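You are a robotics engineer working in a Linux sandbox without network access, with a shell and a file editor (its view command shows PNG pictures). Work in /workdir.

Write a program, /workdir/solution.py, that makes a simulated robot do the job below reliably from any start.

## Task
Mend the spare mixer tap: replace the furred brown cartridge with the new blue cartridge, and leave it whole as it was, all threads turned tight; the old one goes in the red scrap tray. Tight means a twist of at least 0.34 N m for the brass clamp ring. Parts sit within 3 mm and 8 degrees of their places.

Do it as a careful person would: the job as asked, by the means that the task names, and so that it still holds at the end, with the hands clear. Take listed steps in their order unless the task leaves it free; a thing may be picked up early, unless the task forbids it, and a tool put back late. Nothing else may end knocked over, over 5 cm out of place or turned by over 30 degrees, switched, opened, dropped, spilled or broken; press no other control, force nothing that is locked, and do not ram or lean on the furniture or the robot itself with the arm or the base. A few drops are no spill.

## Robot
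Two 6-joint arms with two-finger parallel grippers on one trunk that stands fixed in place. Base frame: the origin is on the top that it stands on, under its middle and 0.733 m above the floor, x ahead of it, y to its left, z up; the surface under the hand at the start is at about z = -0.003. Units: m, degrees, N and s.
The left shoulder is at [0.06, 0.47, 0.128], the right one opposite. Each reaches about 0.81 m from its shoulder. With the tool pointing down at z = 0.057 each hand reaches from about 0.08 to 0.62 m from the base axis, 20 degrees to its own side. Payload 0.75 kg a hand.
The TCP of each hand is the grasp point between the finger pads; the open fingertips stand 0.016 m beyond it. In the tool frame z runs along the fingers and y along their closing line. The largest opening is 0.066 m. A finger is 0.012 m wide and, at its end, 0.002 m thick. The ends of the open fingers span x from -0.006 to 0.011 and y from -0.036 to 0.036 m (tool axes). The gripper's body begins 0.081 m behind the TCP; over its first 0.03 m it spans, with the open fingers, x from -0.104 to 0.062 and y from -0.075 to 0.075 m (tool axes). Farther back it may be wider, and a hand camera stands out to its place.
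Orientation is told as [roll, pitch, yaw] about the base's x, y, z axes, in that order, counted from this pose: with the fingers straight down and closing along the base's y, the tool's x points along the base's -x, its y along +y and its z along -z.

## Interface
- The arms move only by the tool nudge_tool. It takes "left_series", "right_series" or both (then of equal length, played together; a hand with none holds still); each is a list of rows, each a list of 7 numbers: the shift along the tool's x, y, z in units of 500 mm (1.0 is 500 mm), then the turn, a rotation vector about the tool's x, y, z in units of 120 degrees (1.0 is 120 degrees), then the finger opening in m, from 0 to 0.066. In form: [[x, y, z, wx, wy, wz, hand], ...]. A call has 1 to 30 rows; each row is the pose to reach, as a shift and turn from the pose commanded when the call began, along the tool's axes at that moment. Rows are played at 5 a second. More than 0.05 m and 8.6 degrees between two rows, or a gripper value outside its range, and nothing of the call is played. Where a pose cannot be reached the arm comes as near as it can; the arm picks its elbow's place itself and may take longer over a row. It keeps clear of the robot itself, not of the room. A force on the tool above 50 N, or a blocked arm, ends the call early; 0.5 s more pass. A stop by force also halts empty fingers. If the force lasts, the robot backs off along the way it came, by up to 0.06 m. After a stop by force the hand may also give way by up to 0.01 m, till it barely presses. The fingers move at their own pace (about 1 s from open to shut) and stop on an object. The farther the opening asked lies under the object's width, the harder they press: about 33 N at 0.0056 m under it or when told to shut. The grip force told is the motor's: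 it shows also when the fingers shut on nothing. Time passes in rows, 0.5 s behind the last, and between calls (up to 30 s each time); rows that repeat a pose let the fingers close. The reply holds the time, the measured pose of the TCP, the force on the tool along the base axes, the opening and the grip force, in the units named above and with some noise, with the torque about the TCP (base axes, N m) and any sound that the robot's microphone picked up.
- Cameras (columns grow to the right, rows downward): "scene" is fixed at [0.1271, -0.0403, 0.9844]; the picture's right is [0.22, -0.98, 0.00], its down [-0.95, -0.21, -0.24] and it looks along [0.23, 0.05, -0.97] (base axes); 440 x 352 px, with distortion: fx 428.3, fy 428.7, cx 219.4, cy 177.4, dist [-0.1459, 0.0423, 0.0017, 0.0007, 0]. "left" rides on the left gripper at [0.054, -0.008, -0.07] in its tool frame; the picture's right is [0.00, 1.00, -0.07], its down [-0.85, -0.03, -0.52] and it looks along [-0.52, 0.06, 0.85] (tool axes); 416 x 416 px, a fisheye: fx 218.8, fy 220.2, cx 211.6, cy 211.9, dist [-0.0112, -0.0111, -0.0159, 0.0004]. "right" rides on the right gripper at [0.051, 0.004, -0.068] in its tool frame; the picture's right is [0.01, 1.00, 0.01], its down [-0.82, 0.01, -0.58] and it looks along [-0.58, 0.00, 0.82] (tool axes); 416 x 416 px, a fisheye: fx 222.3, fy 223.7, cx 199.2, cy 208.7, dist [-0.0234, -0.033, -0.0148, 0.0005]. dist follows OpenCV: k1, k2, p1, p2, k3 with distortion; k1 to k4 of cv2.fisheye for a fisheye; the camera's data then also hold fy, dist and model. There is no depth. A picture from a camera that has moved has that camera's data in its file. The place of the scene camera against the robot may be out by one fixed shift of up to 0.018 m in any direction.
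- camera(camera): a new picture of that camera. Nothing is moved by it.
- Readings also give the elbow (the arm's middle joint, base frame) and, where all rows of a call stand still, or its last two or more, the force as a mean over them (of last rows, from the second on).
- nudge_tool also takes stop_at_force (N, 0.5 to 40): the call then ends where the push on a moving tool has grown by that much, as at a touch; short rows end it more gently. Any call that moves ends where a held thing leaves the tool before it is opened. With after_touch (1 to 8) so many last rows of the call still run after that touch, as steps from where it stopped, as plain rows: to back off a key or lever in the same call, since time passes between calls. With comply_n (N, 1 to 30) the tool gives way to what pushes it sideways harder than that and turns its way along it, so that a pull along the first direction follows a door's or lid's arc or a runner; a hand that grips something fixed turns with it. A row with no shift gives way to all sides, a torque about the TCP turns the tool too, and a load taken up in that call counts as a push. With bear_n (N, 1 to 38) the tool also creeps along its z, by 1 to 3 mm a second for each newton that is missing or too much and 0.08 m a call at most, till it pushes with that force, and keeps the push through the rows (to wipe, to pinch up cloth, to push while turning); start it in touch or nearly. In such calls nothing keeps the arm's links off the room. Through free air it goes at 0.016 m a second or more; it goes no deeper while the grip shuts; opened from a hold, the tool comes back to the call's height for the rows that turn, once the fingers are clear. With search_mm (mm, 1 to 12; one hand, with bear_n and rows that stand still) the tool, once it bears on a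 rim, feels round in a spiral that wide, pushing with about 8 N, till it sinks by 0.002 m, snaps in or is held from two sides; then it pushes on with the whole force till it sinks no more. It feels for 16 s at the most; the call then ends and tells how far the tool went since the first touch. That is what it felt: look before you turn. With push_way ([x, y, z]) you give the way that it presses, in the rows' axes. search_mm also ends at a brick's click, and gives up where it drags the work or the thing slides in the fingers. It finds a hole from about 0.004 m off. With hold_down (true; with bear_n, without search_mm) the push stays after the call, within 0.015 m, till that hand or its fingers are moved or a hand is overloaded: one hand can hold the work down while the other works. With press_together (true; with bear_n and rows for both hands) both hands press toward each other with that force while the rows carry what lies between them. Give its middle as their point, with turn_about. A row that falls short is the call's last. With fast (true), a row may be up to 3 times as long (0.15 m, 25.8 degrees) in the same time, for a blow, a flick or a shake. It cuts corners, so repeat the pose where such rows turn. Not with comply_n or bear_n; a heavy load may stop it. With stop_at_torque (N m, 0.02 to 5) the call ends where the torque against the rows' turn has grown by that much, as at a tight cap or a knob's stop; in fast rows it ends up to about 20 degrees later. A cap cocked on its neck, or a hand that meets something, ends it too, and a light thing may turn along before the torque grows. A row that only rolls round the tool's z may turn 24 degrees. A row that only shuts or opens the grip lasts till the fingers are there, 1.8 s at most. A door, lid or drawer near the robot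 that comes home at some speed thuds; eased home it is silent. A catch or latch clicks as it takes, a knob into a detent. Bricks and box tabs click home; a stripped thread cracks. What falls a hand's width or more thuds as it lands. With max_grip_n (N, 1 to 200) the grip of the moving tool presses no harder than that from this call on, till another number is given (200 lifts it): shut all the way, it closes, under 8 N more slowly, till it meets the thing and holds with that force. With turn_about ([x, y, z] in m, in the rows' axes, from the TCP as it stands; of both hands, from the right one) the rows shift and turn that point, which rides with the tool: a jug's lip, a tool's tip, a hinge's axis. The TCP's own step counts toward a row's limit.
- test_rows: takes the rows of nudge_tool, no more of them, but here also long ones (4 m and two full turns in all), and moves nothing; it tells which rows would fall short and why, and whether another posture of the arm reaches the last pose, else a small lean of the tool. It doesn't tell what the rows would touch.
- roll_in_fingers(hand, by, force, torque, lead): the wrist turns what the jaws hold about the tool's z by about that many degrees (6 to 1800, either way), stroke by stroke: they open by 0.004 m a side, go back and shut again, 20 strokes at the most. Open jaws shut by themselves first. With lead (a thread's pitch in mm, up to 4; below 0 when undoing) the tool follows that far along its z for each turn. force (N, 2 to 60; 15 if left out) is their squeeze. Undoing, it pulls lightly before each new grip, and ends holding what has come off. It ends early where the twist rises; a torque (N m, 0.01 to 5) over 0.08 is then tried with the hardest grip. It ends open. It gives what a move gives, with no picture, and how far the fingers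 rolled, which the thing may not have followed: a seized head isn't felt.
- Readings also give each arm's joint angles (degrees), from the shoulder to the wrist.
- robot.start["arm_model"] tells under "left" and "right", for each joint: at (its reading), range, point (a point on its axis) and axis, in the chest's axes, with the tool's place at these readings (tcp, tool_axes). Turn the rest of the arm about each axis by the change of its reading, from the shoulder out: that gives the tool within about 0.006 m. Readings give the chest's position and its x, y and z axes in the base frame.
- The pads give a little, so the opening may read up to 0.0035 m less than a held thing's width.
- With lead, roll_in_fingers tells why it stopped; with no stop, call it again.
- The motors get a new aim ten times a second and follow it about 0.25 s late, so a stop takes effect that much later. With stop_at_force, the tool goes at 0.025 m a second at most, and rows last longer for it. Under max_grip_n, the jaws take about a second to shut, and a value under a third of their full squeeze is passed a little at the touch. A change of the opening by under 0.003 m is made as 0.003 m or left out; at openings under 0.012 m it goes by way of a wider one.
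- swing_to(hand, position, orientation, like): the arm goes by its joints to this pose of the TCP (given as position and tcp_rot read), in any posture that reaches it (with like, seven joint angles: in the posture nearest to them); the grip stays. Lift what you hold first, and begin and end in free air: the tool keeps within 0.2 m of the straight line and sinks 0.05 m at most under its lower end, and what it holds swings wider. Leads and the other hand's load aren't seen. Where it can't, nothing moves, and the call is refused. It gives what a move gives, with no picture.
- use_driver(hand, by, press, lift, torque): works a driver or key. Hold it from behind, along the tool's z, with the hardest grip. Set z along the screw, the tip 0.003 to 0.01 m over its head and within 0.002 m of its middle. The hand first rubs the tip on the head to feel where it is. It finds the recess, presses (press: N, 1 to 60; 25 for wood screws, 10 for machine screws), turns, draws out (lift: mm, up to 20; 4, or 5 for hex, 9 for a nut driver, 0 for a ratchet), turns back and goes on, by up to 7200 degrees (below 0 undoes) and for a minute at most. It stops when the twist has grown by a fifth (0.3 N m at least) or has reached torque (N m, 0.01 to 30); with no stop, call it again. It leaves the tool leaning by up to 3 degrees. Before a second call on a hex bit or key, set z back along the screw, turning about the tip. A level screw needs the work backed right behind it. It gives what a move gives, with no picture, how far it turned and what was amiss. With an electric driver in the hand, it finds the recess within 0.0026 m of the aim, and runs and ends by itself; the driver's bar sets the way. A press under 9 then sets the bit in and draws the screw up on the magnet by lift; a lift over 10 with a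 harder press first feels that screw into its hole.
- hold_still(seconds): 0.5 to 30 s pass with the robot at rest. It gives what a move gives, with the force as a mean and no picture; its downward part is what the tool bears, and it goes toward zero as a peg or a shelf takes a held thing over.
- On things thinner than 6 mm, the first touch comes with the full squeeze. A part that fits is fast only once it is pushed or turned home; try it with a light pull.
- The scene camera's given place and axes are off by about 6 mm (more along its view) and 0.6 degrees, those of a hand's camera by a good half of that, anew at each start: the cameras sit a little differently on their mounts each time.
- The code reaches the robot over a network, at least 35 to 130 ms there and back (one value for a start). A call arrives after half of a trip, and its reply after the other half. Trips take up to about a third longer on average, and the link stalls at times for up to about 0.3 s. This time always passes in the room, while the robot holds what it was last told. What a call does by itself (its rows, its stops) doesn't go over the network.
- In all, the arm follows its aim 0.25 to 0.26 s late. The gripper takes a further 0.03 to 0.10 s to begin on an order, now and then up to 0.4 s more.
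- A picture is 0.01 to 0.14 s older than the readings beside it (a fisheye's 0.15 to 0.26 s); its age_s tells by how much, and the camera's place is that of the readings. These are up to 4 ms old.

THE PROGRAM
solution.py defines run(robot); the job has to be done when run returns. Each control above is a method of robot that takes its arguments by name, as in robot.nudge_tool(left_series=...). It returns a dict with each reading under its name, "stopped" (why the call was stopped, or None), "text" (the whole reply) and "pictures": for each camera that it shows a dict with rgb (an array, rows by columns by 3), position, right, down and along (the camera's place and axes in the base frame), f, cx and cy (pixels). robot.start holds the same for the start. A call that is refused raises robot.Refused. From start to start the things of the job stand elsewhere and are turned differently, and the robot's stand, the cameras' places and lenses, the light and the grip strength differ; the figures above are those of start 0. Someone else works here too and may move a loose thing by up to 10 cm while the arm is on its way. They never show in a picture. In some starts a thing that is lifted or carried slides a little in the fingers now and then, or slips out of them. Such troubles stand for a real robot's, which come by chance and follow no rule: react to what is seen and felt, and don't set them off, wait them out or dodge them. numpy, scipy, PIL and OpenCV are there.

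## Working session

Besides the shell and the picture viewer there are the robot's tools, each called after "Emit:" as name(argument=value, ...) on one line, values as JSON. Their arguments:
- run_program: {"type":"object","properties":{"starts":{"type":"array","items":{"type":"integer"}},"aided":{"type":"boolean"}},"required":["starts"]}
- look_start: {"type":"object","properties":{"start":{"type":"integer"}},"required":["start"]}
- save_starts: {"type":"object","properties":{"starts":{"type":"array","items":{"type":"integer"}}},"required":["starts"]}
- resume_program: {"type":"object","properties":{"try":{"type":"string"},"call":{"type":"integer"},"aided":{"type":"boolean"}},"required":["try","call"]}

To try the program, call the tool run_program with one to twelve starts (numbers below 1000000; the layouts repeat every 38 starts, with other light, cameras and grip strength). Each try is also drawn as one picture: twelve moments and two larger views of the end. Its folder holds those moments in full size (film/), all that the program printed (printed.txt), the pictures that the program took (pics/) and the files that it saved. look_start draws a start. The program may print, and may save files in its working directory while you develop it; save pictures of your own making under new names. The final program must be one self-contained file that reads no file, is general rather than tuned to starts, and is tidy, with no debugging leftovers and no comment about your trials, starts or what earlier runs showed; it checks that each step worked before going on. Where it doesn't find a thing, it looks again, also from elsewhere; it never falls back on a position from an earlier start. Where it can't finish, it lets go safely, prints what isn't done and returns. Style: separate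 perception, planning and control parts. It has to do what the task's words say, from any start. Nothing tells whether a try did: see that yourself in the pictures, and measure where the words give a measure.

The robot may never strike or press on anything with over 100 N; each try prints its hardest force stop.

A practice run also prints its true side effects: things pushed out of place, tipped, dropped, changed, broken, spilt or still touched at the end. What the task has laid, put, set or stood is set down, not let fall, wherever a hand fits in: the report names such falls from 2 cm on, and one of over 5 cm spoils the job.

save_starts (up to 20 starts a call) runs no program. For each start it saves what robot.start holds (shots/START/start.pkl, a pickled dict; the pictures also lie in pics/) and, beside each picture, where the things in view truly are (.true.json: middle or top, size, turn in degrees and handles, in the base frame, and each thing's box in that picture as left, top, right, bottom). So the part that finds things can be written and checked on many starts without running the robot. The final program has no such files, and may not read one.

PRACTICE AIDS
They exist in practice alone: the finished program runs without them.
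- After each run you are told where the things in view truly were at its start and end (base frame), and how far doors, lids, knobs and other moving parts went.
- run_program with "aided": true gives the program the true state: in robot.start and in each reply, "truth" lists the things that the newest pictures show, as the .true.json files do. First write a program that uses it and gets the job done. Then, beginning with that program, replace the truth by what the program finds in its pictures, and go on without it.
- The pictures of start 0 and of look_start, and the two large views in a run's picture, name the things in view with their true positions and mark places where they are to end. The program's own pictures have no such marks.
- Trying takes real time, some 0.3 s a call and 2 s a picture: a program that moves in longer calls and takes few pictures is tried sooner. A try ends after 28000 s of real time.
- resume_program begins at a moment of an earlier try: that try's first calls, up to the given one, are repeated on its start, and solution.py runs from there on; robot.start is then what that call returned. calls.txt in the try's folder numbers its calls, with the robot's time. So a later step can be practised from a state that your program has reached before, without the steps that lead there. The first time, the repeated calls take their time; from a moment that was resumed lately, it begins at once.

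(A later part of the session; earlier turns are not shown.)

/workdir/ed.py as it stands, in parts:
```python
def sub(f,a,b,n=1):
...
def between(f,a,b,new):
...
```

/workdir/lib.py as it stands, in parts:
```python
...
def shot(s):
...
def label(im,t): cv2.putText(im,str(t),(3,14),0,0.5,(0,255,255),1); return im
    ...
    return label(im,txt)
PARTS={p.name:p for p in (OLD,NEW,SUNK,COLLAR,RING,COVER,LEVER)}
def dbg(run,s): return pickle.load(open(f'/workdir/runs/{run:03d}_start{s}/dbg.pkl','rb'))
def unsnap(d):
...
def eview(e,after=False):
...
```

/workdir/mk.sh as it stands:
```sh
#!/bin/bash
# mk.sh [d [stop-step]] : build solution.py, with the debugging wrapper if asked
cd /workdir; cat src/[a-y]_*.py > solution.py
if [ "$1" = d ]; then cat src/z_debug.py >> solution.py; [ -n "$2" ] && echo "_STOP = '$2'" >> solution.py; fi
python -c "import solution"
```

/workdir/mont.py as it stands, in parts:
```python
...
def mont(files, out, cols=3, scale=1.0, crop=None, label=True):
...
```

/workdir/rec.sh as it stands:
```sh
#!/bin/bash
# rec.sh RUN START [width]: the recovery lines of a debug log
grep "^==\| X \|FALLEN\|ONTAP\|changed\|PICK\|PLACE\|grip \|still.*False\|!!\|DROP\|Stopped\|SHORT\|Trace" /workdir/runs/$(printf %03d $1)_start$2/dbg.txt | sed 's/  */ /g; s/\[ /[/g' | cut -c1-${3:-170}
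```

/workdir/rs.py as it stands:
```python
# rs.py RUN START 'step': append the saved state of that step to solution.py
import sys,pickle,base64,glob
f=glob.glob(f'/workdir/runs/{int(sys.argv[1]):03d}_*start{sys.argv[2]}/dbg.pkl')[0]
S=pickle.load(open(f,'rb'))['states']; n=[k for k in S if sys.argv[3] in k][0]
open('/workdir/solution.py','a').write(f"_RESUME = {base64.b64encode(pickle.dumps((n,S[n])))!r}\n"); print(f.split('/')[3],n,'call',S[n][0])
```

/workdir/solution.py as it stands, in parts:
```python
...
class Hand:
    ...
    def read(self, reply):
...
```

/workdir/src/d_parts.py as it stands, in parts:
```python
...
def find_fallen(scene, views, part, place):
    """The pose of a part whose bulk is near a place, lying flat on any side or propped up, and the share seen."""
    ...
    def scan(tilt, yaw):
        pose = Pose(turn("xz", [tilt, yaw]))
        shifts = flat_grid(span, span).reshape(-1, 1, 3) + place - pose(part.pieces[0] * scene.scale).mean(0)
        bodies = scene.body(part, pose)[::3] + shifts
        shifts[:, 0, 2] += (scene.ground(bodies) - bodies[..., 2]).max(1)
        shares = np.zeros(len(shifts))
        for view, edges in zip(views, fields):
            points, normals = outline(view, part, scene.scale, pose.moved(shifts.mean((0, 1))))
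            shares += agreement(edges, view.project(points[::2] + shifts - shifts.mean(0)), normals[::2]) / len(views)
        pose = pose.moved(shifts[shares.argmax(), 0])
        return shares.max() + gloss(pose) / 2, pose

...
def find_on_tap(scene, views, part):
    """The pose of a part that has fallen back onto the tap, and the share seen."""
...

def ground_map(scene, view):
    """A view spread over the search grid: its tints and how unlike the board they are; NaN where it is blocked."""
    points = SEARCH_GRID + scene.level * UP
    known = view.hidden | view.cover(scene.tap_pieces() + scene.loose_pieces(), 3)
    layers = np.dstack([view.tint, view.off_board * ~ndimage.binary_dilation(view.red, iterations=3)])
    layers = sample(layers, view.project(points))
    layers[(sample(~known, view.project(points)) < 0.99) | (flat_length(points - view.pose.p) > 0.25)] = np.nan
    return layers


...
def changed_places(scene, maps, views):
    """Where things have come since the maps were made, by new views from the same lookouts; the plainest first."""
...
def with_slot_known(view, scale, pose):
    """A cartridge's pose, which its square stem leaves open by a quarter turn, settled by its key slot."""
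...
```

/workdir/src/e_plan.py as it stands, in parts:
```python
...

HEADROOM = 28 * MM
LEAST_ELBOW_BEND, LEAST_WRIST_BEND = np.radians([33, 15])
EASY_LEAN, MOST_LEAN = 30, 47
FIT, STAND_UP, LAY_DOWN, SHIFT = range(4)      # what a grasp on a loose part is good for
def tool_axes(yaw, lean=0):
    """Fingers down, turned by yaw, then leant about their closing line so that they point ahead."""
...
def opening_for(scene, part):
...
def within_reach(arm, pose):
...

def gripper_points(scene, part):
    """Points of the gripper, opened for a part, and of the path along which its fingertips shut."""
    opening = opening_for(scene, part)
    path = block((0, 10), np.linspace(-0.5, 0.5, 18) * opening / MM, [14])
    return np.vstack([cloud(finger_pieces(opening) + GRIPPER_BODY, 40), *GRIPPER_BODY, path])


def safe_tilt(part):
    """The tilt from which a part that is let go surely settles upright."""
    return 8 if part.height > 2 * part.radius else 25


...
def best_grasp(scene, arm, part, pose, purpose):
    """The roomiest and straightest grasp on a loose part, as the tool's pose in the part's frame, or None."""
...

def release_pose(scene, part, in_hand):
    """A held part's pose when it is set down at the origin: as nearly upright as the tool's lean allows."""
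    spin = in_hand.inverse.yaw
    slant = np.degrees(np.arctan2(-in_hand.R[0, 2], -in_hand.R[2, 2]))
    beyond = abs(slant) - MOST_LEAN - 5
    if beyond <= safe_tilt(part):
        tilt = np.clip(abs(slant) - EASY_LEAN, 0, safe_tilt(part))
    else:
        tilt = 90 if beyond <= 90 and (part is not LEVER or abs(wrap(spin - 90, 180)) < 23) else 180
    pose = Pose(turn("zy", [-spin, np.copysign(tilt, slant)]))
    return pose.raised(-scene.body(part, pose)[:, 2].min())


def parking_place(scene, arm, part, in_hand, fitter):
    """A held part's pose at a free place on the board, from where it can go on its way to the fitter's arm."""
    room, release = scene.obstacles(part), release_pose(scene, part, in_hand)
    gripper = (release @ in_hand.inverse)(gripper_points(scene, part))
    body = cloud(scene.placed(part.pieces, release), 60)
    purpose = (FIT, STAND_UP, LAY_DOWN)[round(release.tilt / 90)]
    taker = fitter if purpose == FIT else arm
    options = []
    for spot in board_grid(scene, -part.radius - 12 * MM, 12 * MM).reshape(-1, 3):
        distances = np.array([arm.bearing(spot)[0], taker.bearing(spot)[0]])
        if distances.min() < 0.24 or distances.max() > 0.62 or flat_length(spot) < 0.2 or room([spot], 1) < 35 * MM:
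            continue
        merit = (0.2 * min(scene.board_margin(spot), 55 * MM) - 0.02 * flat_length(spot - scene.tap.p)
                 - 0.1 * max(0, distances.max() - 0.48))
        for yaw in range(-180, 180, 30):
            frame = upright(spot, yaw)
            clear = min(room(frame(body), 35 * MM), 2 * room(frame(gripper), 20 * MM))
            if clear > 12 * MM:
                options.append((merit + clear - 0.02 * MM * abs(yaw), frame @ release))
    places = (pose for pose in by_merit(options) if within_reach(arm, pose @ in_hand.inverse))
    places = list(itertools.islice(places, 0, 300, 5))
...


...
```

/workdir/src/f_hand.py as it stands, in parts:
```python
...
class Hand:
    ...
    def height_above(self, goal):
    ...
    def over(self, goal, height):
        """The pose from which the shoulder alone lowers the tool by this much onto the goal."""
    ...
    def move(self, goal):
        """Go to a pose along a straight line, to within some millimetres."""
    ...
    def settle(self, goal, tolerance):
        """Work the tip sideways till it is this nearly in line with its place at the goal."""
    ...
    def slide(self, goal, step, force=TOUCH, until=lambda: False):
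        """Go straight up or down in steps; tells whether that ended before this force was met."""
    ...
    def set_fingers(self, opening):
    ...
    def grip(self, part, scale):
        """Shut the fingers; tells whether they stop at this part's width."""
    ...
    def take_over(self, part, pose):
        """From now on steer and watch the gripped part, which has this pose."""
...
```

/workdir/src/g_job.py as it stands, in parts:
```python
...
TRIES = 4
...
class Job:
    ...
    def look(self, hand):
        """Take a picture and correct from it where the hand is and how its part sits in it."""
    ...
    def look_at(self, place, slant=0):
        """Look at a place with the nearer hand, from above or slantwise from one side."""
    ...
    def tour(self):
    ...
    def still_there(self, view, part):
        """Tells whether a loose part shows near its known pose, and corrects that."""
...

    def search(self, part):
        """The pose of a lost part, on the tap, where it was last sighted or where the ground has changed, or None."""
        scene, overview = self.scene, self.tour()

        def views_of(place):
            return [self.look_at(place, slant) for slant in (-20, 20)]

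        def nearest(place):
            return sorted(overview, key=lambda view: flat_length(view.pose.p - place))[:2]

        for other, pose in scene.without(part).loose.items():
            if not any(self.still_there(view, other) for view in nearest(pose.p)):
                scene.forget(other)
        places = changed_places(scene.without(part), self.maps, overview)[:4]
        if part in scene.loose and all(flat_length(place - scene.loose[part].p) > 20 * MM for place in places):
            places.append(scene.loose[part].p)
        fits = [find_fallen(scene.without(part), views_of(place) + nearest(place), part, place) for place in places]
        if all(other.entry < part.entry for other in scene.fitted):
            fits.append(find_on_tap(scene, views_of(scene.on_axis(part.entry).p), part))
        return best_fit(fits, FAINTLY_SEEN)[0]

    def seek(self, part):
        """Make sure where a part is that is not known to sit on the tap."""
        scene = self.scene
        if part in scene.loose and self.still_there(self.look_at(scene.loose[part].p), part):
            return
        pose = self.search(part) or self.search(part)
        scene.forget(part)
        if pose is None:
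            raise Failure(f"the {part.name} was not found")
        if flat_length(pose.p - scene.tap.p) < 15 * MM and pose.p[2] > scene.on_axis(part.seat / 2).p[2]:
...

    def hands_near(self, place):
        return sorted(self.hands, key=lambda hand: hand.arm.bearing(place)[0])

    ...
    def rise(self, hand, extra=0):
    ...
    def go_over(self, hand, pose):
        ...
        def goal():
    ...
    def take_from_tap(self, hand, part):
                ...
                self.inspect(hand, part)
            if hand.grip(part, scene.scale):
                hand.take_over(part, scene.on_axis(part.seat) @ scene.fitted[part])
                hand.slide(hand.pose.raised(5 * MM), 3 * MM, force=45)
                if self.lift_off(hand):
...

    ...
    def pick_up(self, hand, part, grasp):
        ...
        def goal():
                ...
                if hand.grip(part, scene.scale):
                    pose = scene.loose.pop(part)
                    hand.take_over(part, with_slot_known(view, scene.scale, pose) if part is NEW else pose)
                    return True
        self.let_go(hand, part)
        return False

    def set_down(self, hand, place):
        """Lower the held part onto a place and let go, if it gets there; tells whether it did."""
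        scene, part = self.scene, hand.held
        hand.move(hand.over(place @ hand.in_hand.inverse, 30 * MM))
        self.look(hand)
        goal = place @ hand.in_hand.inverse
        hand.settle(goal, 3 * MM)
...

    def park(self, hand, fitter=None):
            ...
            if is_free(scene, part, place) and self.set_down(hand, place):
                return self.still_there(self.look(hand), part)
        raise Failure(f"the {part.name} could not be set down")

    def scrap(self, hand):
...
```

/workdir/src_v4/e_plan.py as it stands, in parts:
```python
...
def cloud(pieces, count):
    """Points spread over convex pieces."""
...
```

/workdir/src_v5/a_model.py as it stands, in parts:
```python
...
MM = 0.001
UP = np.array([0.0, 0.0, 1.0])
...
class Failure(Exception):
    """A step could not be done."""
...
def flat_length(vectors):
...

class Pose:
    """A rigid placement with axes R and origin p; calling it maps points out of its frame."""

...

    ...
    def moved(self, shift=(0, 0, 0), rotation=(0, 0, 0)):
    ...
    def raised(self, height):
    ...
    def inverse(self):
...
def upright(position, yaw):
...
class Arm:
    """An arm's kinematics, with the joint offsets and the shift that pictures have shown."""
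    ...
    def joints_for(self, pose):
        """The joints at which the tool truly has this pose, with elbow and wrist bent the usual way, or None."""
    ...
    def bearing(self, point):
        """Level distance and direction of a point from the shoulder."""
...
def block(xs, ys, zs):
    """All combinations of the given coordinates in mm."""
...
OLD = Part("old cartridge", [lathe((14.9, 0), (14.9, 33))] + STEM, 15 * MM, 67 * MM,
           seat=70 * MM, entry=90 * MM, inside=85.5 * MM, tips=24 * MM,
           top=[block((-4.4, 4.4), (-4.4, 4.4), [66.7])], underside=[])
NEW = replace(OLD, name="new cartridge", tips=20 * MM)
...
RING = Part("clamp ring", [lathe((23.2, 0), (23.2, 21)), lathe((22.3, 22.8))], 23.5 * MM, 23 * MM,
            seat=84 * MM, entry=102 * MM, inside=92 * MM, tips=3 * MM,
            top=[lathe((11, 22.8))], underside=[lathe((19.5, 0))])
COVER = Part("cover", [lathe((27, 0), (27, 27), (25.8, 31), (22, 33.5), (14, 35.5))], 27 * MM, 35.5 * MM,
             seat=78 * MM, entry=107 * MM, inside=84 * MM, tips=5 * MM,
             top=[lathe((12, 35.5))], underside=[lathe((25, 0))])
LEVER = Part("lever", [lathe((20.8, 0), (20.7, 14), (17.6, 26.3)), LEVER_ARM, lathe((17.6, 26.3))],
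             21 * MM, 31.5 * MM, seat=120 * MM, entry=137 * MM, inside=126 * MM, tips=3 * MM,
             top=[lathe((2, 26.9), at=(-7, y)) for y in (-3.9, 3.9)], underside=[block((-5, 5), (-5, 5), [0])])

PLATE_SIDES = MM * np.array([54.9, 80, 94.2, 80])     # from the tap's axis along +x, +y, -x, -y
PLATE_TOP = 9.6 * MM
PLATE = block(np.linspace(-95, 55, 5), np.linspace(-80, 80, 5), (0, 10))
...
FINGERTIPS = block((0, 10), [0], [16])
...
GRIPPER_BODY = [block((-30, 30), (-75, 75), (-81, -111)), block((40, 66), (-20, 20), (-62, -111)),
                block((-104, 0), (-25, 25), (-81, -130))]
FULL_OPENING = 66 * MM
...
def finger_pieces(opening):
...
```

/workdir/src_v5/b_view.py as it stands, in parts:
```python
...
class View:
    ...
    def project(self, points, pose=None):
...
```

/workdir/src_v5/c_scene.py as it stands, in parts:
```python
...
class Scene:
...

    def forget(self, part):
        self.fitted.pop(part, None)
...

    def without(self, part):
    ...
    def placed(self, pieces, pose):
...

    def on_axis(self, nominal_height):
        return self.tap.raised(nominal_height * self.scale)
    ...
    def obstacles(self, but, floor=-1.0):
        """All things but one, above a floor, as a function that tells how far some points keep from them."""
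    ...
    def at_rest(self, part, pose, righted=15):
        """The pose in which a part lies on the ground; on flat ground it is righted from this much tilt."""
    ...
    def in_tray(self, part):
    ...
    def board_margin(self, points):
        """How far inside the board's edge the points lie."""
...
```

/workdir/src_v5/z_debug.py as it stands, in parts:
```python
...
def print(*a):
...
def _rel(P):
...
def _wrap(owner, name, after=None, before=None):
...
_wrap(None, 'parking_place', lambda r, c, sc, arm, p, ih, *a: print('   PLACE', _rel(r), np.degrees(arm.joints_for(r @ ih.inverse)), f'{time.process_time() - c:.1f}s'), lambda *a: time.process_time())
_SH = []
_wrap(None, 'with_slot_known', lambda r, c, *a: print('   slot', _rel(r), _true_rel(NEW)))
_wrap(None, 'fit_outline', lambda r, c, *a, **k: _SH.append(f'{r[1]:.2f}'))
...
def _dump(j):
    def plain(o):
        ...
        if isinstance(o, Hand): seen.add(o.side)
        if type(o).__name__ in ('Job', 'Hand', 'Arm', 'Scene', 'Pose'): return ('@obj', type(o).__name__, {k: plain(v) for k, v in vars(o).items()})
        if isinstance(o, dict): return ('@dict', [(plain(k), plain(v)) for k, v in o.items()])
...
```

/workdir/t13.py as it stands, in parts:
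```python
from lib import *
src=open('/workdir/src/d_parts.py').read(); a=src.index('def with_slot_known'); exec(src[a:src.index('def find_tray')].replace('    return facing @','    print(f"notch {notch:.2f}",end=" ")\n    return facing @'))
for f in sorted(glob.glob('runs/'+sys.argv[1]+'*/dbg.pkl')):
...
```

View /workdir/v/cov.png

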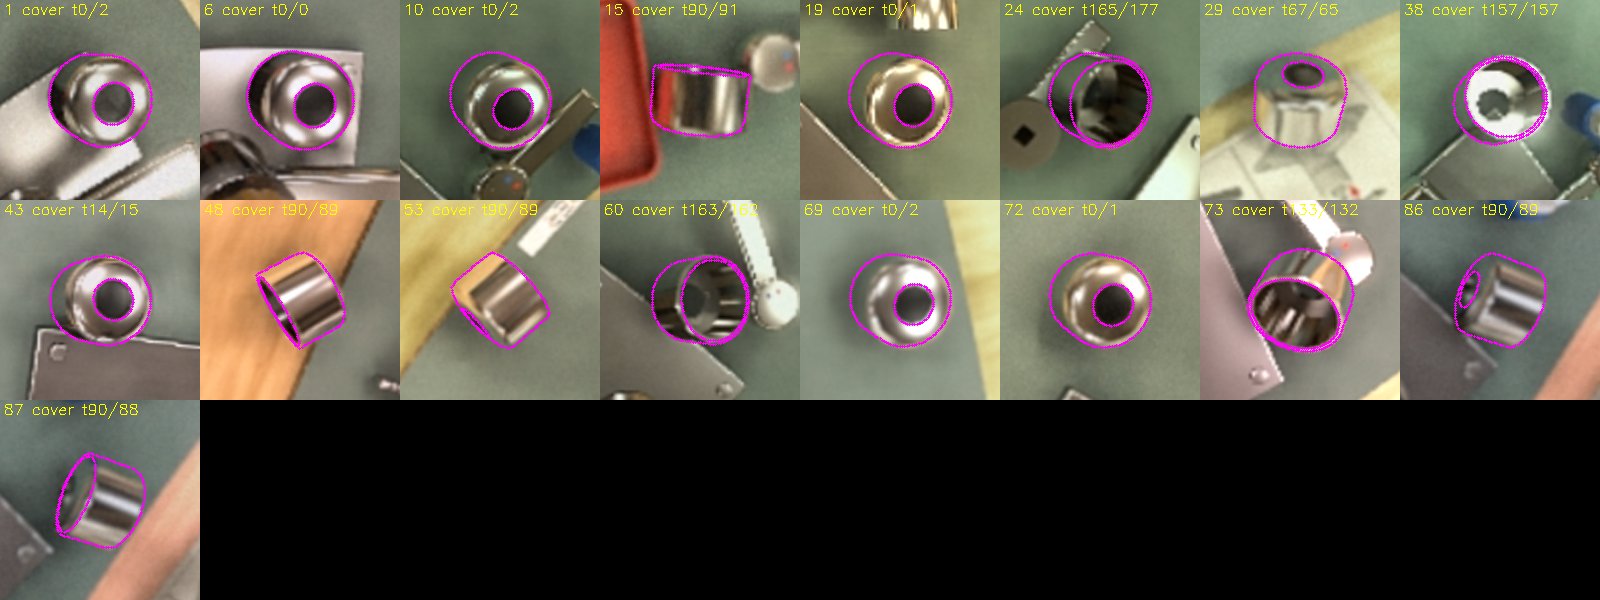

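```bash
cd /workdir && cat > t30.py <<'E'
from lib import *
from multiprocessing import Pool
C=pickle.load(open('v/c45.pkl','rb')); PP=pickle.load(open('v/p45.pkl','rb'))
st=shot(0)[0]; arms=[Arm(st,s) for s in ('left','right')]
def crop(e,p,txt,h=55,S=200):
    v=eview(e,True); c=v.project(p); K=S/2/h
    return label(cv2.warpAffine(v.rgb[...,::-1].astype(np.uint8),np.array([[K,0,S/2-K*c[0]],[0,K,S/2-K*c[1]]]),(S,S),flags=cv2.INTER_CUBIC),txt)
def f(i):
    s,name,es,t,place,sc=C[i]; part=PARTS[name]; sc=unsnap(sc)
    if PP[i] is None: return None
    P=sc.at_rest(part,Pose(*PP[i])); sc.loose[part]=P
    fit=arms[0] if part is NEW else arms[1] if part is OLD else min(arms,key=lambda a:a.bearing(sc.tap.p)[0])
    if part is OLD and sc.in_tray(part): return 0
    for purpose in range(4):
        for a in [fit] if purpose==0 else arms:
            if best_grasp(sc,a,part,P,purpose): return purpose
    return 9
if __name__=='__main__':
    with Pool(2) as p: R=p.map(f,range(len(C)),1)
    print({k:R.count(k) for k in set(R)})
    ims=[crop(C[i][2][k],C[i][4],f'{i} {C[i][1][:5]} t{C[i][3]["tilt"]} {R[i]}') for i in range(len(C)) if R[i] in (3,9) or i in (33,61) for k in (0,1)]
    mont(ims,'v/a.png',8)
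E
OMP_NUM_THREADS=1 python t30.py
```

```text
{0: 20, None: 4, 2: 29, 1: 30, 3: 1, 9: 5}
```

View /workdir/v/a.png

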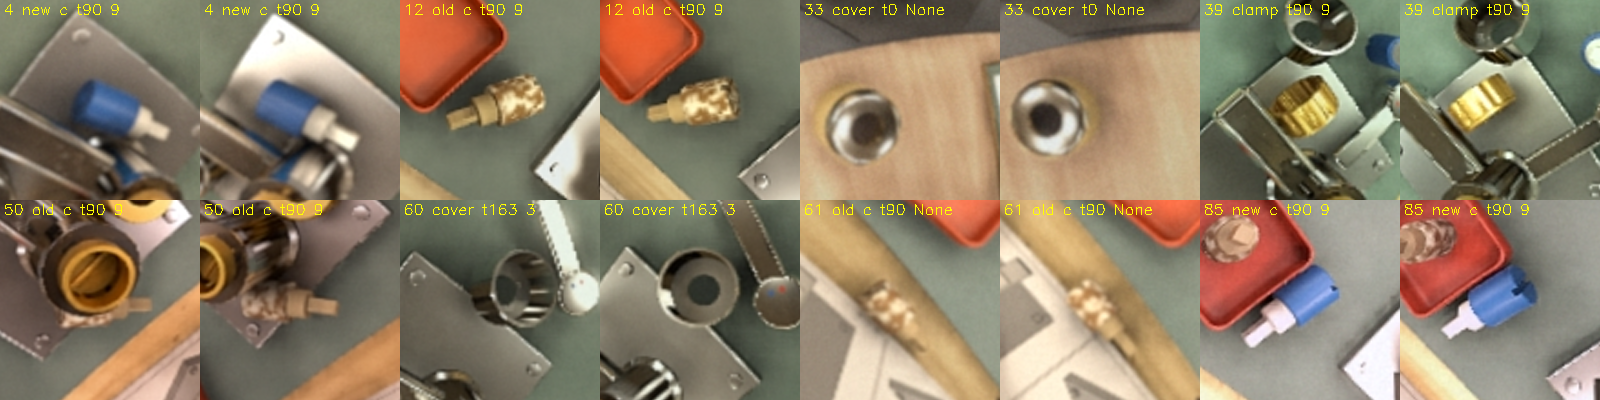

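```bash
cd /workdir && python - <<'E'
from ed import *
between('g_job.py', '    def search(self, part):', '    def hands_near', '''    def search(self, part):
        """Look for a lost part, and for any other that is no longer where it was; tells whether it was found."""
        scene, overview = self.scene, self.tour()

        def views_of(place):
            return [self.look_at(place, slant) for slant in (-20, 20)]

        def nearest(place):
            return sorted(overview, key=lambda view: flat_length(view.pose.p - place))[:2]

        last_seen = [scene.loose.pop(other).p for other, pose in list(scene.loose.items())
                     if other is part or not any(self.still_there(view, other) for view in nearest(pose.p))]
        known, lost, fits = scene.without(part), [other for other in PARTS if not scene.knows(other)], []
        for place in spaced(changed_places(known, self.maps, overview)[:4] + last_seen, 20 * MM):
            views = views_of(place) + nearest(place)
            fits += [(other, *find_fallen(known, views, other, place)) for other in lost]
        if all(other.entry < part.entry for other in scene.fitted):
            fits.append((part, *find_on_tap(known, views_of(scene.on_axis(part.entry).p), part)))
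        for other, pose in likeliest(scene, fits).items():
            scene.put(other, pose)
        return scene.knows(part)

    def seek(self, part):
        """Make sure where a part is that is not known to sit on the tap."""
        if part in self.scene.loose and self.still_there(self.look_at(self.scene.loose[part].p), part):
            return
        if not self.search(part):
            raise Failure(f"the {part.name} was not found")

''')
sub('c_scene.py', '''    def forget(self, part):''', '''    def knows(self, part):
        return part in self.fitted or part in self.loose

    def put(self, part, pose):
        """List a part that was found with this pose, as fitted if it sits on the tap."""
        self.forget(part)
        if flat_length(pose.p - self.tap.p) < 15 * MM and pose.p[2] > self.on_axis(part.seat / 2).p[2]:
            self.fitted[part] = self.on_axis(part.seat).inverse @ pose
        else:
            self.loose[part] = pose

    def forget(self, part):''')
sub('a_model.py', '''
PLATE_SIDES =''', '''PARTS = [OLD, NEW, RING, COVER, LEVER]

PLATE_SIDES =''')
sub('a_model.py', '''class Pose:''', '''def spaced(places, gap):
    """The places that lie farther than a gap from all that are listed before them."""
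    return [place for k, place in enumerate(places) if all(flat_length(place - other) > gap for other in places[:k])]


class Pose:''')
sub('d_parts.py', '''def ground_map(''', '''def likeliest(scene, fits):
    """From (part, pose, share) fits, the best pose of each part, with no two parts at one place."""
    poses, taken = {}, []
    for part, pose in by_merit((share, (part, pose)) for part, pose, share in fits if pose):
        bulk = pose(part.pieces[0] * scene.scale).mean(0)
        if part not in poses and all(np.linalg.norm(bulk - other) > 25 * MM for other in taken):
            poses[part] = pose
            taken.append(bulk)
    return poses


def ground_map(''')
# parking away from places already tried
sub('g_job.py', '''        scene, part = self.scene, hand.held
        for _ in range(TRIES):
            place = parking_place(scene, hand.arm, part, hand.in_hand, (fitter or hand).arm)
''', '''        scene, part, blocked = self.scene, hand.held, []
        for _ in range(TRIES):
            place = parking_place(scene, hand.arm, part, hand.in_hand, (fitter or hand).arm, blocked)
''')
sub('g_job.py', '''                return self.still_there(self.look(hand), part)
        raise Failure(f"the {part.name} could not be set down")''', '''                return self.still_there(self.look(hand), part)
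            blocked.append(place.p)
        raise Failure(f"the {part.name} could not be set down")''')
sub('e_plan.py', 'def parking_place(scene, arm, part, in_hand, fitter):', 'def parking_place(scene, arm, part, in_hand, fitter, blocked):')
sub('e_plan.py', '''                 - 0.1 * max(0, distances.max() - 0.48))''', '''                 - 0.1 * max(0, distances.max() - 0.48) - sum(flat_length(spot - other) < 60 * MM for other in blocked))''')
# a failed grip casts doubt on the pose
sub('g_job.py', '''                    hand.take_over(part, with_slot_known(view, scene.scale, pose) if part is NEW else pose)
                    return True
''', '''                    hand.take_over(part, with_slot_known(view, scene.scale, pose) if part is NEW else pose)
                    return True
''')
sub('g_job.py', '''                if hand.grip(part, scene.scale):
                    pose = scene.loose.pop(part)
''', '''                pose = scene.loose.pop(part)
                if hand.grip(part, scene.scale):
''')
E
grep -n "def take_loose" -A48 src/g_job.py
```

```text
268:    def take_loose(self, fitter, part):
269-        """Pick a loose part up, or, if it lies badly for that, bring it a step nearer to standing free."""
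270-        pose = self.scene.loose[part]
271-        for purpose in (FIT, STAND_UP, LAY_DOWN, SHIFT):
272-            for hand in [fitter] if purpose == FIT else self.hands_near(pose.p):
273-                grasp = best_grasp(self.scene, hand.arm, part, pose, purpose)
274-                if grasp:
275-                    if self.pick_up(hand, part, grasp) and purpose != FIT:
276-                        self.park(hand, fitter)
277-                    return
278-        raise Failure(f"the {part.name} lies where no hand can take it")
279-
280-    def pick_up(self, hand, part, grasp):
281-        """Shut the fingers on a loose part, watching it on the way; tells whether they hold it."""
282-        scene = self.scene
283-
284-        def goal():
285-            return scene.loose[part] @ grasp
286-
287-        hand.set_fingers(opening_for(scene, part))
288-        self.go_over(hand, goal())
289-        if not self.still_there(self.look(hand), part):
290-            return False
291-        close = hand.over(goal(), scene.body(part, scene.loose[part])[:, 2].max() + 15 * MM - goal()(hand.tip)[2])
292-        if scene.board_margin(close.p) > 0:
293-            hand.move(close)
294-        else:
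295-            hand.move(hand.over(goal(), 90 * MM))
296-            hand.slide(close, 5 * MM, force=8)
297-        if not self.still_there(self.look(hand), part):
298-            return False
299-        hand.settle(goal(), 1 * MM)
300-        if hand.slide(goal(), 5 * MM, force=8) or hand.height_above(goal()) < 7 * MM:
301-            view = self.look(hand)
302-            if self.still_there(view, part):
303-                hand.home_in(goal())
304-                pose = scene.loose.pop(part)
305-                if hand.grip(part, scene.scale):
306-                    hand.take_over(part, with_slot_known(view, scene.scale, pose) if part is NEW else pose)
307-                    return True
308-        self.let_go(hand, part)
309-        return False
310-
311-    def set_down(self, hand, place):
312-        """Lower the held part onto a place and let go, if it gets there; tells whether it did."""
313-        scene, part = self.scene, hand.held
314-        hand.move(hand.over(place @ hand.in_hand.inverse, 30 * MM))
315-        self.look(hand)
316-        goal = place @ hand.in_hand.inverse
```

```bash
cd /workdir && grep -n "def likeliest\|def spaced\|def put\|def knows\|blocked" src/*.py | cut -c1-150 && python - <<'E'
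from ed import *
sub('g_job.py', '''        if not self.search(part):
''', '''        if not any(self.search(part) for _ in range(2)):
''')
sub('c_scene.py', '''    def on_axis(self, nominal_height):''', '''    def bulk(self, part, pose):
        """The middle of a part's widest piece."""
        return pose(part.pieces[0].mean(0) * self.scale)

    def on_axis(self, nominal_height):''')
between('d_parts.py', '''    poses, taken = {}, []''', '''    return poses''', '''    poses = {}
    for part, pose in by_merit((share, (part, pose)) for part, pose, share in fits if pose):
        if all(np.linalg.norm(scene.bulk(part, pose) - scene.bulk(*other)) > 25 * MM for other in poses.items()):
            poses.setdefault(part, pose)
''')
sub('d_parts.py', "+ place - pose(part.pieces[0] * scene.scale).mean(0)", "+ place - scene.bulk(part, pose)")
between('e_plan.py', 'def gripper_points(', 'def safe_tilt', '''def gripper_points(opening):
    """Points of the gripper and of the path along which its fingertips shut."""
    path = block((0, 10), np.linspace(-0.5, 0.5, 18) * opening / MM, [14])
    return np.vstack([cloud(finger_pieces(opening) + GRIPPER_BODY, 40), *GRIPPER_BODY, path])


''')
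sub('e_plan.py', 'gripper_points(scene, part)', 'gripper_points(opening_for(scene, part))', 2)
sub('e_plan.py', '''def release_pose(''', '''def best_push(scene, arm, part, pose):
    """The tool's poses, with the fingers shut, that push a hemmed-in part farthest into the open, or None."""
    body, middle = cloud(scene.placed(part.pieces, pose), 200), scene.bulk(part, pose)
    room, gripper = scene.obstacles(part, body[:, 2].min() + 3 * MM), gripper_points(0)
    starts = [(-7 * MM, 0), (3 * MM, 0.7 * part.radius)]      # behind the part, or on its rear shoulder
    options = []
    for heading in range(0, 360, 15):
        frame = upright(middle, heading)
        shifts = np.linspace(0, PUSH_LENGTH, 8)[:, None] * frame.R[:, 0]
        gaps = [room(body + shift, 40 * MM) for shift in shifts]
        if min(gaps) < min(gaps[0] - MM, 3 * MM) or gaps[-1] < gaps[0] + 10 * MM:
            continue
        merit = gaps[-1] + 0.3 * min(0, scene.board_margin(middle + shifts[-1]) - 50 * MM)
        rear = min(x for x, y, _ in frame.inverse(body) if abs(y) < 8 * MM)
        for (ahead, above), side, lean in itertools.product(starts, (-90, 90), range(-30, 31, 15)):
            axes = tool_axes(heading + side, lean)
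            tool = Pose(axes, frame([rear + ahead, 0, 0]) - axes @ FINGERTIPS.mean(0))
            clear = min(room(tool(gripper) + shift + above * UP, 10 * MM) for shift in shifts[::3])
            if clear > 2 * MM:
                options.append((merit + clear - ahead - 0.1 * MM * abs(lean), [tool.moved(shift) for shift in shifts]))
    return next((path for path in by_merit(options) if all(within_reach(arm, tool) for tool in path[::7])), None)


def release_pose(''')
sub('e_plan.py', '''HEADROOM = 28 * MM
''', '''HEADROOM = 28 * MM
PUSH_LENGTH = 42 * MM
''')
sub('g_job.py', '''        raise Failure(f"the {part.name} lies where no hand can take it")
''', '''        for hand in self.hands_near(pose.p):
            path = best_push(self.scene, hand.arm, part, pose)
            if path:
                return self.push_free(hand, part, path)
        raise Failure(f"the {part.name} lies where no hand can take it")

    def close_in(self, hand, part, goal):
        """Bring the fingers in line with a goal at a loose part, just above it; tells whether it is still there."""
        scene = self.scene
        self.go_over(hand, goal())
        if not self.still_there(self.look(hand), part):
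            return False
        close = hand.over(goal(), scene.body(part, scene.loose[part])[:, 2].max() + 15 * MM - goal()(hand.tip)[2])
        if scene.board_margin(close.p) > 0:
            hand.move(close)
        else:
            hand.move(hand.over(goal(), 90 * MM))
            hand.slide(close, 5 * MM, force=8)
        if not self.still_there(self.look(hand), part):
            return False
        hand.settle(goal(), 1 * MM)
        return True

    def push_free(self, hand, part, path):
        """Set the shut fingers down behind a part and push it slowly along a path."""
        hand.set_fingers(0.0)
        if self.close_in(hand, part, lambda: path[0]):
            hand.slide(path[0], 3 * MM)
            held_up = max(0, hand.height_above(path[0]))
            if held_up < part.radius * self.scene.scale:
                for tool in path[1:]:
                    hand.move(tool.raised(held_up))
            hand.slide(hand.pose.raised(30 * MM), 5 * MM, force=15)
        self.rise(hand)
        hand.set_fingers(FULL_OPENING)
''')
between('g_job.py', '''        hand.set_fingers(opening_for(scene, part))
        self.go_over(hand, goal())''', '''        if hand.slide(goal(), 5 * MM, force=8) or''', '''        hand.set_fingers(opening_for(scene, part))
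        if not self.close_in(hand, part, goal):
            return False
''')
sub('z_debug.py', "_SH = []\n", """_wrap(Job, 'push_free', None, lambda j, h, p, path: print('   PICK by pushing', h.side, p.name, _rel(path[0]), '->', _rel(path[-1])))
_SH = []
""")
E
./mk.sh d && cat > t31.py <<'E'
from t30 import *
ims=[]
for i in (4,12,39,50,85,60):
    s,name,es,t,place,sc=C[i]; part=PARTS[name]; sc=unsnap(sc); P=sc.at_rest(part,Pose(*PP[i])); sc.loose[part]=P
    for a in sorted(arms,key=lambda a:a.bearing(P.p)[0]):
        t0=time.time(); path=best_push(sc,a,part,P)
        if path: break
    print(i,name,path and (np.degrees(a.joints_for(path[0])),round(180-path[0].tilt),(path[0](FINGERTIPS.mean(0))-sc.bulk(part,P))/MM),round(time.time()-t0,1))
    e=es[1]; v=eview(e,True); im=crop(e,place,str(i),70,260); c=v.project(place)
    if path:
        for k,T in enumerate(path):
            for q in v.project(T(FINGERTIPS)): cv2.circle(im,tuple(np.round((q-c)*260/140+130).astype(int)),3 if k==0 else 1,(255,0,255),-1)
    ims.append(im)
mont(ims,'v/a.png',6)
E
sed -i 's/^PARTS={p.name:p for p in (OLD,NEW,SUNK,COLLAR,RING,COVER,LEVER)}/PARTS={p.name:p for p in (OLD,NEW,SUNK,COLLAR,RING,COVER,LEVER)}/' lib.py; OMP_NUM_THREADS=1 python t31.py; grep -n "^ X new" -B3 -A3 runs/043_start111/dbg.txt | cut -c1-100; sed -n 700,715p runs/043_start111/calls.txt | cut -c1-100
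```

```text
src/a_model.py:73:def spaced(places, gap):
src/b_view.py:103:    blocked = ndimage.maximum_filter1d(sample(~hidden, lines) < 0.99, 13, axis=1)
src/b_view.py:104:    drop[blocked | (np.abs(steps) > reach)] = -1
src/c_scene.py:36:    def knows(self, part):
src/c_scene.py:39:    def put(self, part, pose):
src/d_parts.py:187:def likeliest(scene, fits):
src/d_parts.py:199:    """A view spread over the search grid: its tints and how unlike the board they are; NaN where it is blocked."""
src/e_plan.py:117:def parking_place(scene, arm, part, in_hand, fitter, blocked):
src/e_plan.py:130:                 - 0.1 * max(0, distances.max() - 0.48) - sum(flat_length(spot - other) < 60 * MM for other in blocked))
src/g_job.py:328:        scene, part, blocked = self.scene, hand.held, []
src/g_job.py:330:            place = parking_place(scene, hand.arm, part, hand.in_hand, (fitter or hand).arm, blocked)
src/g_job.py:335:            blocked.append(place.p)
4 new cartridge (array([ 63.95,  34.06,  76.99, -13.04,  59.66,  54.61]), 15, array([ -4.09, -15.27,   0.  ])) 0.2
12 old cartridge (array([ 55.75,  29.85,  83.95,  -0.03,  66.24, -49.29]), 0, array([-28.99,  -7.77,   0.  ])) 0.2
39 clamp ring None 0.1
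50 old cartridge (array([ 47.79,  36.66,  76.25,  27.26,  47.27, 122.54]), 30, array([-28.08,   0.  ,   0.  ])) 0.8
85 new cartridge (array([47.03, 26.74, 89.4 ,  0.01, 63.91,  1.97]), 0, array([ 27.95, -27.95,   0.  ])) 0.3
60 cover None 0.1
206-   grip new cartridge True w31.1 ratio 0.959 TRUE [ 79.6 116.8   0. ] y-8 t0
207-   slot [ 80.8 117.2  -0.9] y169.6 t0.4 TRUE [ 79.6 116.8   0. ] y-8 t0
208-   look#75 c712 l d[1.  0.9 1.1][-0.   0.   0.1] tap[-0.1 -0.6]-0.3 held 0.48 d[ 0.8 -0.2 -0.2] 
209: X new cartridge TRUE [ -1.7   3.8 114.7] y-8 t5 -> TRUE centre [  53.5 -144.3   14.8] y168 t90
210-Note: new cartridge let fall.
211-   look#76 c721 l d[ 0.8 -1.2 -1. ][ 0.  -0.1 -0. ] tap[-0.3 -0.4]0.3 [72 70]/[72 70] 
212-   tray None [  46.5 -208.4   10.2]
700 884.9 s hold_still
701 884.9 s camera
702 885.9 s swing_to
703 886.6 s swing_to
704 887.4 s swing_to
705 888.1 s swing_to
706 888.9 s swing_to
707 889.6 s swing_to
708 890.4 s swing_to
709 891.5 s nudge_tool
710 893.9 s nudge_tool
711 897.5 s nudge_tool
712 898.6 s hold_still
713 898.6 s camera
714 899.7 s swing_to
715 900.6 s nudge_tool
```

View /workdir/v/a.png

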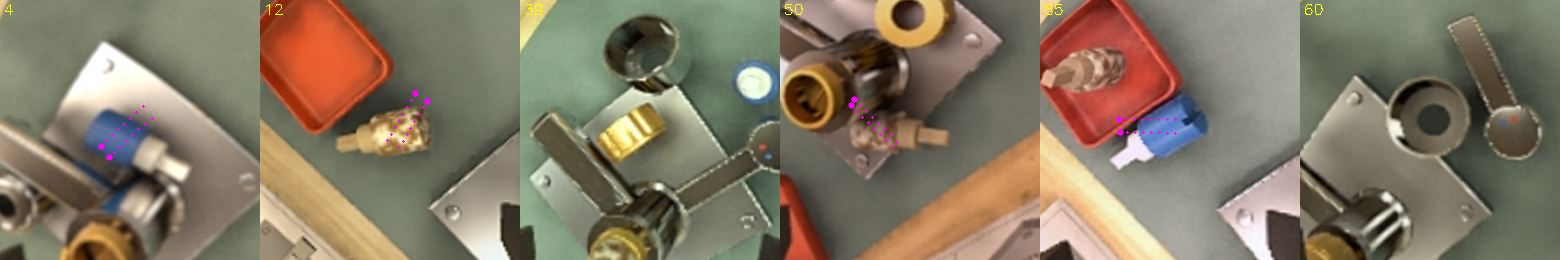

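```bash
cd /workdir && sed -n 715,719p runs/043_start111/calls.txt | cut -c1-60 && cat > dev/x7.py <<'E'
def _lost(part, then):
    def f(j):
        for h in j.hands: h.held = None; h.read(h.robot.hold_still(seconds=0.5)); h.set_fingers(FULL_OPENING)
        j.active = min(j.hands, key=lambda h: flat_length(h.pose.p - j.scene.tap.p)); j.scene.forget(part); j.rise(j.active, 0.05)
        then(j)
    return f
E
./mk.sh d; cat dev/x7.py >> solution.py; echo "_EXPERIMENT = ('put in the new', _lost(NEW, lambda j: j.carry(j.left, NEW, j.fit)))" >> solution.py; python rs.py 43 111 'put in the new'
```

```text
715 900.6 s nudge_tool
716 903.2 s hold_still
717 903.2 s camera
718 904.0 s swing_to
719 905.5 s nudge_tool
043_start111 put in the new cartridge call 666
```

Emit:
resume_program(try="043_start111", call=717, aided=true)

```text
start 111: the program crashed; ended at 1522 s after 332 calls; force stops 0; side effects: none; picture: runs/046_start111/film.png
truly, at the start (base frame, m): new blue cartridge middle [0.395, 0.168, 0.039], turned -100.0 degrees; chrome cover middle [0.305, 0.045, 0.106], turned -92.0 degrees; tap lever middle [0.271, 0.046, 0.149], turned -92.0 degrees; red scrap tray top [0.348, -0.182, 0.007], turned 78.0 degrees; spare mixer tap middle [0.273, 0.046, 0.051], turned -92.0 degrees; red scrap tray middle [0.348, -0.182, 0.014], turned 78.0 degrees; mixer work board middle [0.276, 0.029, -0.002], turned -90.0 degrees; mixer tap leaflet middle [0.577, 0.06, 0.124], turned -93.0 degrees
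truly, at the end (base frame, m): new blue cartridge middle [0.305, 0.045, 0.127], turned 120.0 degrees; brass clamp ring middle [0.256, 0.268, 0.015], turned 74.0 degrees; chrome cover middle [0.369, 0.247, 0.022], turned -119.0 degrees; tap lever middle [0.268, 0.193, 0.02], turned -90.0 degrees; furred brown cartridge middle [0.348, -0.178, 0.043], turned -76.0 degrees; red scrap tray top [0.349, -0.179, 0.007], turned 77.0 degrees; spare mixer tap middle [0.273, 0.046, 0.051], turned -92.0 degrees; mixer work board middle [0.277, 0.029, -0.002], turned -90.0 degrees; mixer tap leaflet middle [0.577, 0.06, 0.124], turned -93.0 degrees; red scrap tray middle [0.349, -0.179, 0.014], turned 77.0 degrees
Traceback (most recent call last):
  File "solution.py", line 2150, in run
    pickle.dump(dict(log=_LOG, calls=_CALLS, states=_STATES, start={k: v for k, v in robot.start.items()}), open('dbg.pkl', 'wb'))
    ~~~~~~~~~~~^^^^^^^^^^^^^^^^^^^^^^^^^^^^^^^^^^^^^^^^^^^^^^^^^^^^^^^^^^^^^^^^^^^^^^^^^^^^^^^^^^^^^^^^^^^^^^^^^^^^^^^^^^^^^^^^^^^
_pickle.PicklingError: Can't pickle <class '<run_path>.Failure'>: import of module '<run_path>' failed
```

```bash
cd /workdir && sed -i "s/{k: plain(v) for k, v in vars(o).items()})/{k: plain(v) for k, v in vars(o).items() if k != 'troubles'})/" src/z_debug.py && ./rec.sh 46 111 170; grep -A12 "by pushing" runs/046_start111/dbg.txt | grep "slide\|still new" | sed 's/  */ /g' | cut -c1-200
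```

```text
== put in the new cartridge (call 666, t 0, cpu 1)
 changed [43. -142.2 11.2]
 FALLEN #9 new cartridge [43.7 -141.6 11.2] y2.8 t0.0 -> [20.7 -139.8 13.9] y62.7 t88.8 0.52 TRUE centre [53.5 -144.3 14.8] y168 t90
 ONTAP #11 new cartridge -> None 0.16 TRUE centre [53.5 -144.3 14.8] y168 t90
 PICK by pushing right new cartridge [31.3 -162.5 29.2] y-27.7 t180.0 -> [49.5 -127.8 29.2] y-27.7 t180.0
 PICK right new cartridge spin -90 slant 48 [37.2 45.9 66.3 31.4 96.7 48.5]
 still new cartridge False [19.4 -141.2 30.1] y-89.9 t91.9 TRUE centre [58.8 -111.7 14.8] y170 t90 0.17 0.17
 PICK right new cartridge spin -105 slant 51 [40.2 53.2 52.5 25.3 109.1 62. ]
 still new cartridge False [19.1 -141.1 29.5] y-94.5 t92.9 TRUE centre [58.8 -111.7 14.8] y170 t90 0.17 0.20
 still new cartridge False [19. -141.1 29.5] y-94.4 t92.9 TRUE centre [58.8 -111.7 14.8] y170 t90 0.17 0.19
 changed [46.4 -111.5 11.2]
 FALLEN #28 new cartridge [47.2 -111.2 11.2] y2.9 t0.0 -> [26.9 -106.7 14. ] y68.0 t89.2 0.61 TRUE centre [58.8 -111.7 14.8] y170 t90
 FALLEN #30 new cartridge [19.5 -140.7 29.5] y2.8 t0.0 -> [58.5 -112.7 14.8] y-109.7 t88.2 0.34 TRUE centre [58.8 -111.7 14.8] y170 t90
 ONTAP #32 new cartridge -> None 0.10 TRUE centre [58.8 -111.7 14.8] y170 t90
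 PICK right new cartridge spin 90 slant 54 [42.3 48.5 60.1 26.7 92.4 -127.9]
 grip new cartridge True w31.1 ratio 0.959 TRUE centre [58.8 -111.7 14.8] y170 t90
 PLACE [-105.9 -129.6 2.1] y-57.0 t8.0 [52.3 13.9 125.8 67.3 43.8 58.5] 1.2s
 PICK left new cartridge spin 75 slant 0 [78. 53.8 39.6 -4.4 88.4 94.8]
 grip new cartridge True w31.1 ratio 0.959 TRUE [-104.4 -129.4 0. ] y-102 t0
 still new cartridge True [ 19.7 -140.3 15.4] y-1.2 t89.9 TRUE centre [ 53.5 -144.3 14.8] y168 t90 0.64
 still new cartridge True [ 20.2 -140.5 15.4] y-85.7 t91.5 TRUE centre [ 53.5 -144.3 14.8] y168 t90 0.69
 slide c744 False n10 r0.44 to 14 xs[-0.1 -0. ] dev2.0 el-0.0: 42.9/-0.2 39.2/-0.3 36.7/-0.2 33.8/-0.3 32.4/-0.0 29.3/-0.0 24.9/-0.3 22.4/-0.2 20.5/-0.2 20.5/0.2 F[-4.1, -5.2, 9.8]
 slide c758 True n7 r0.48 to 50 xs[-0.2 -0. ] dev1.4 el-0.2: 33.8/-2.6 40.0/-2.4 43.4/-2.5 46.9/-2.7 51.1/-2.6 F[0.5, 1.6, -6.7]
 still new cartridge True [ 18.5 -141.1 30.1] y-90.0 t91.9 TRUE centre [ 58.8 -111.7 14.8] y170 t90 0.17 0.22
 still new cartridge False [ 19.4 -141.2 30.1] y-89.9 t91.9 TRUE centre [ 58.8 -111.7 14.8] y170 t90 0.17 0.17
```

```bash
cd /workdir && python - <<'E'
from ed import *
sub('g_job.py', '''            hand.slide(hand.pose.raised(30 * MM), 5 * MM, force=15)
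''', '''            hand.slide(hand.pose.raised(30 * MM), 5 * MM, force=15)
            self.scene.forget(part)
''')
E
./mk.sh d
```

```text
(no output)
```

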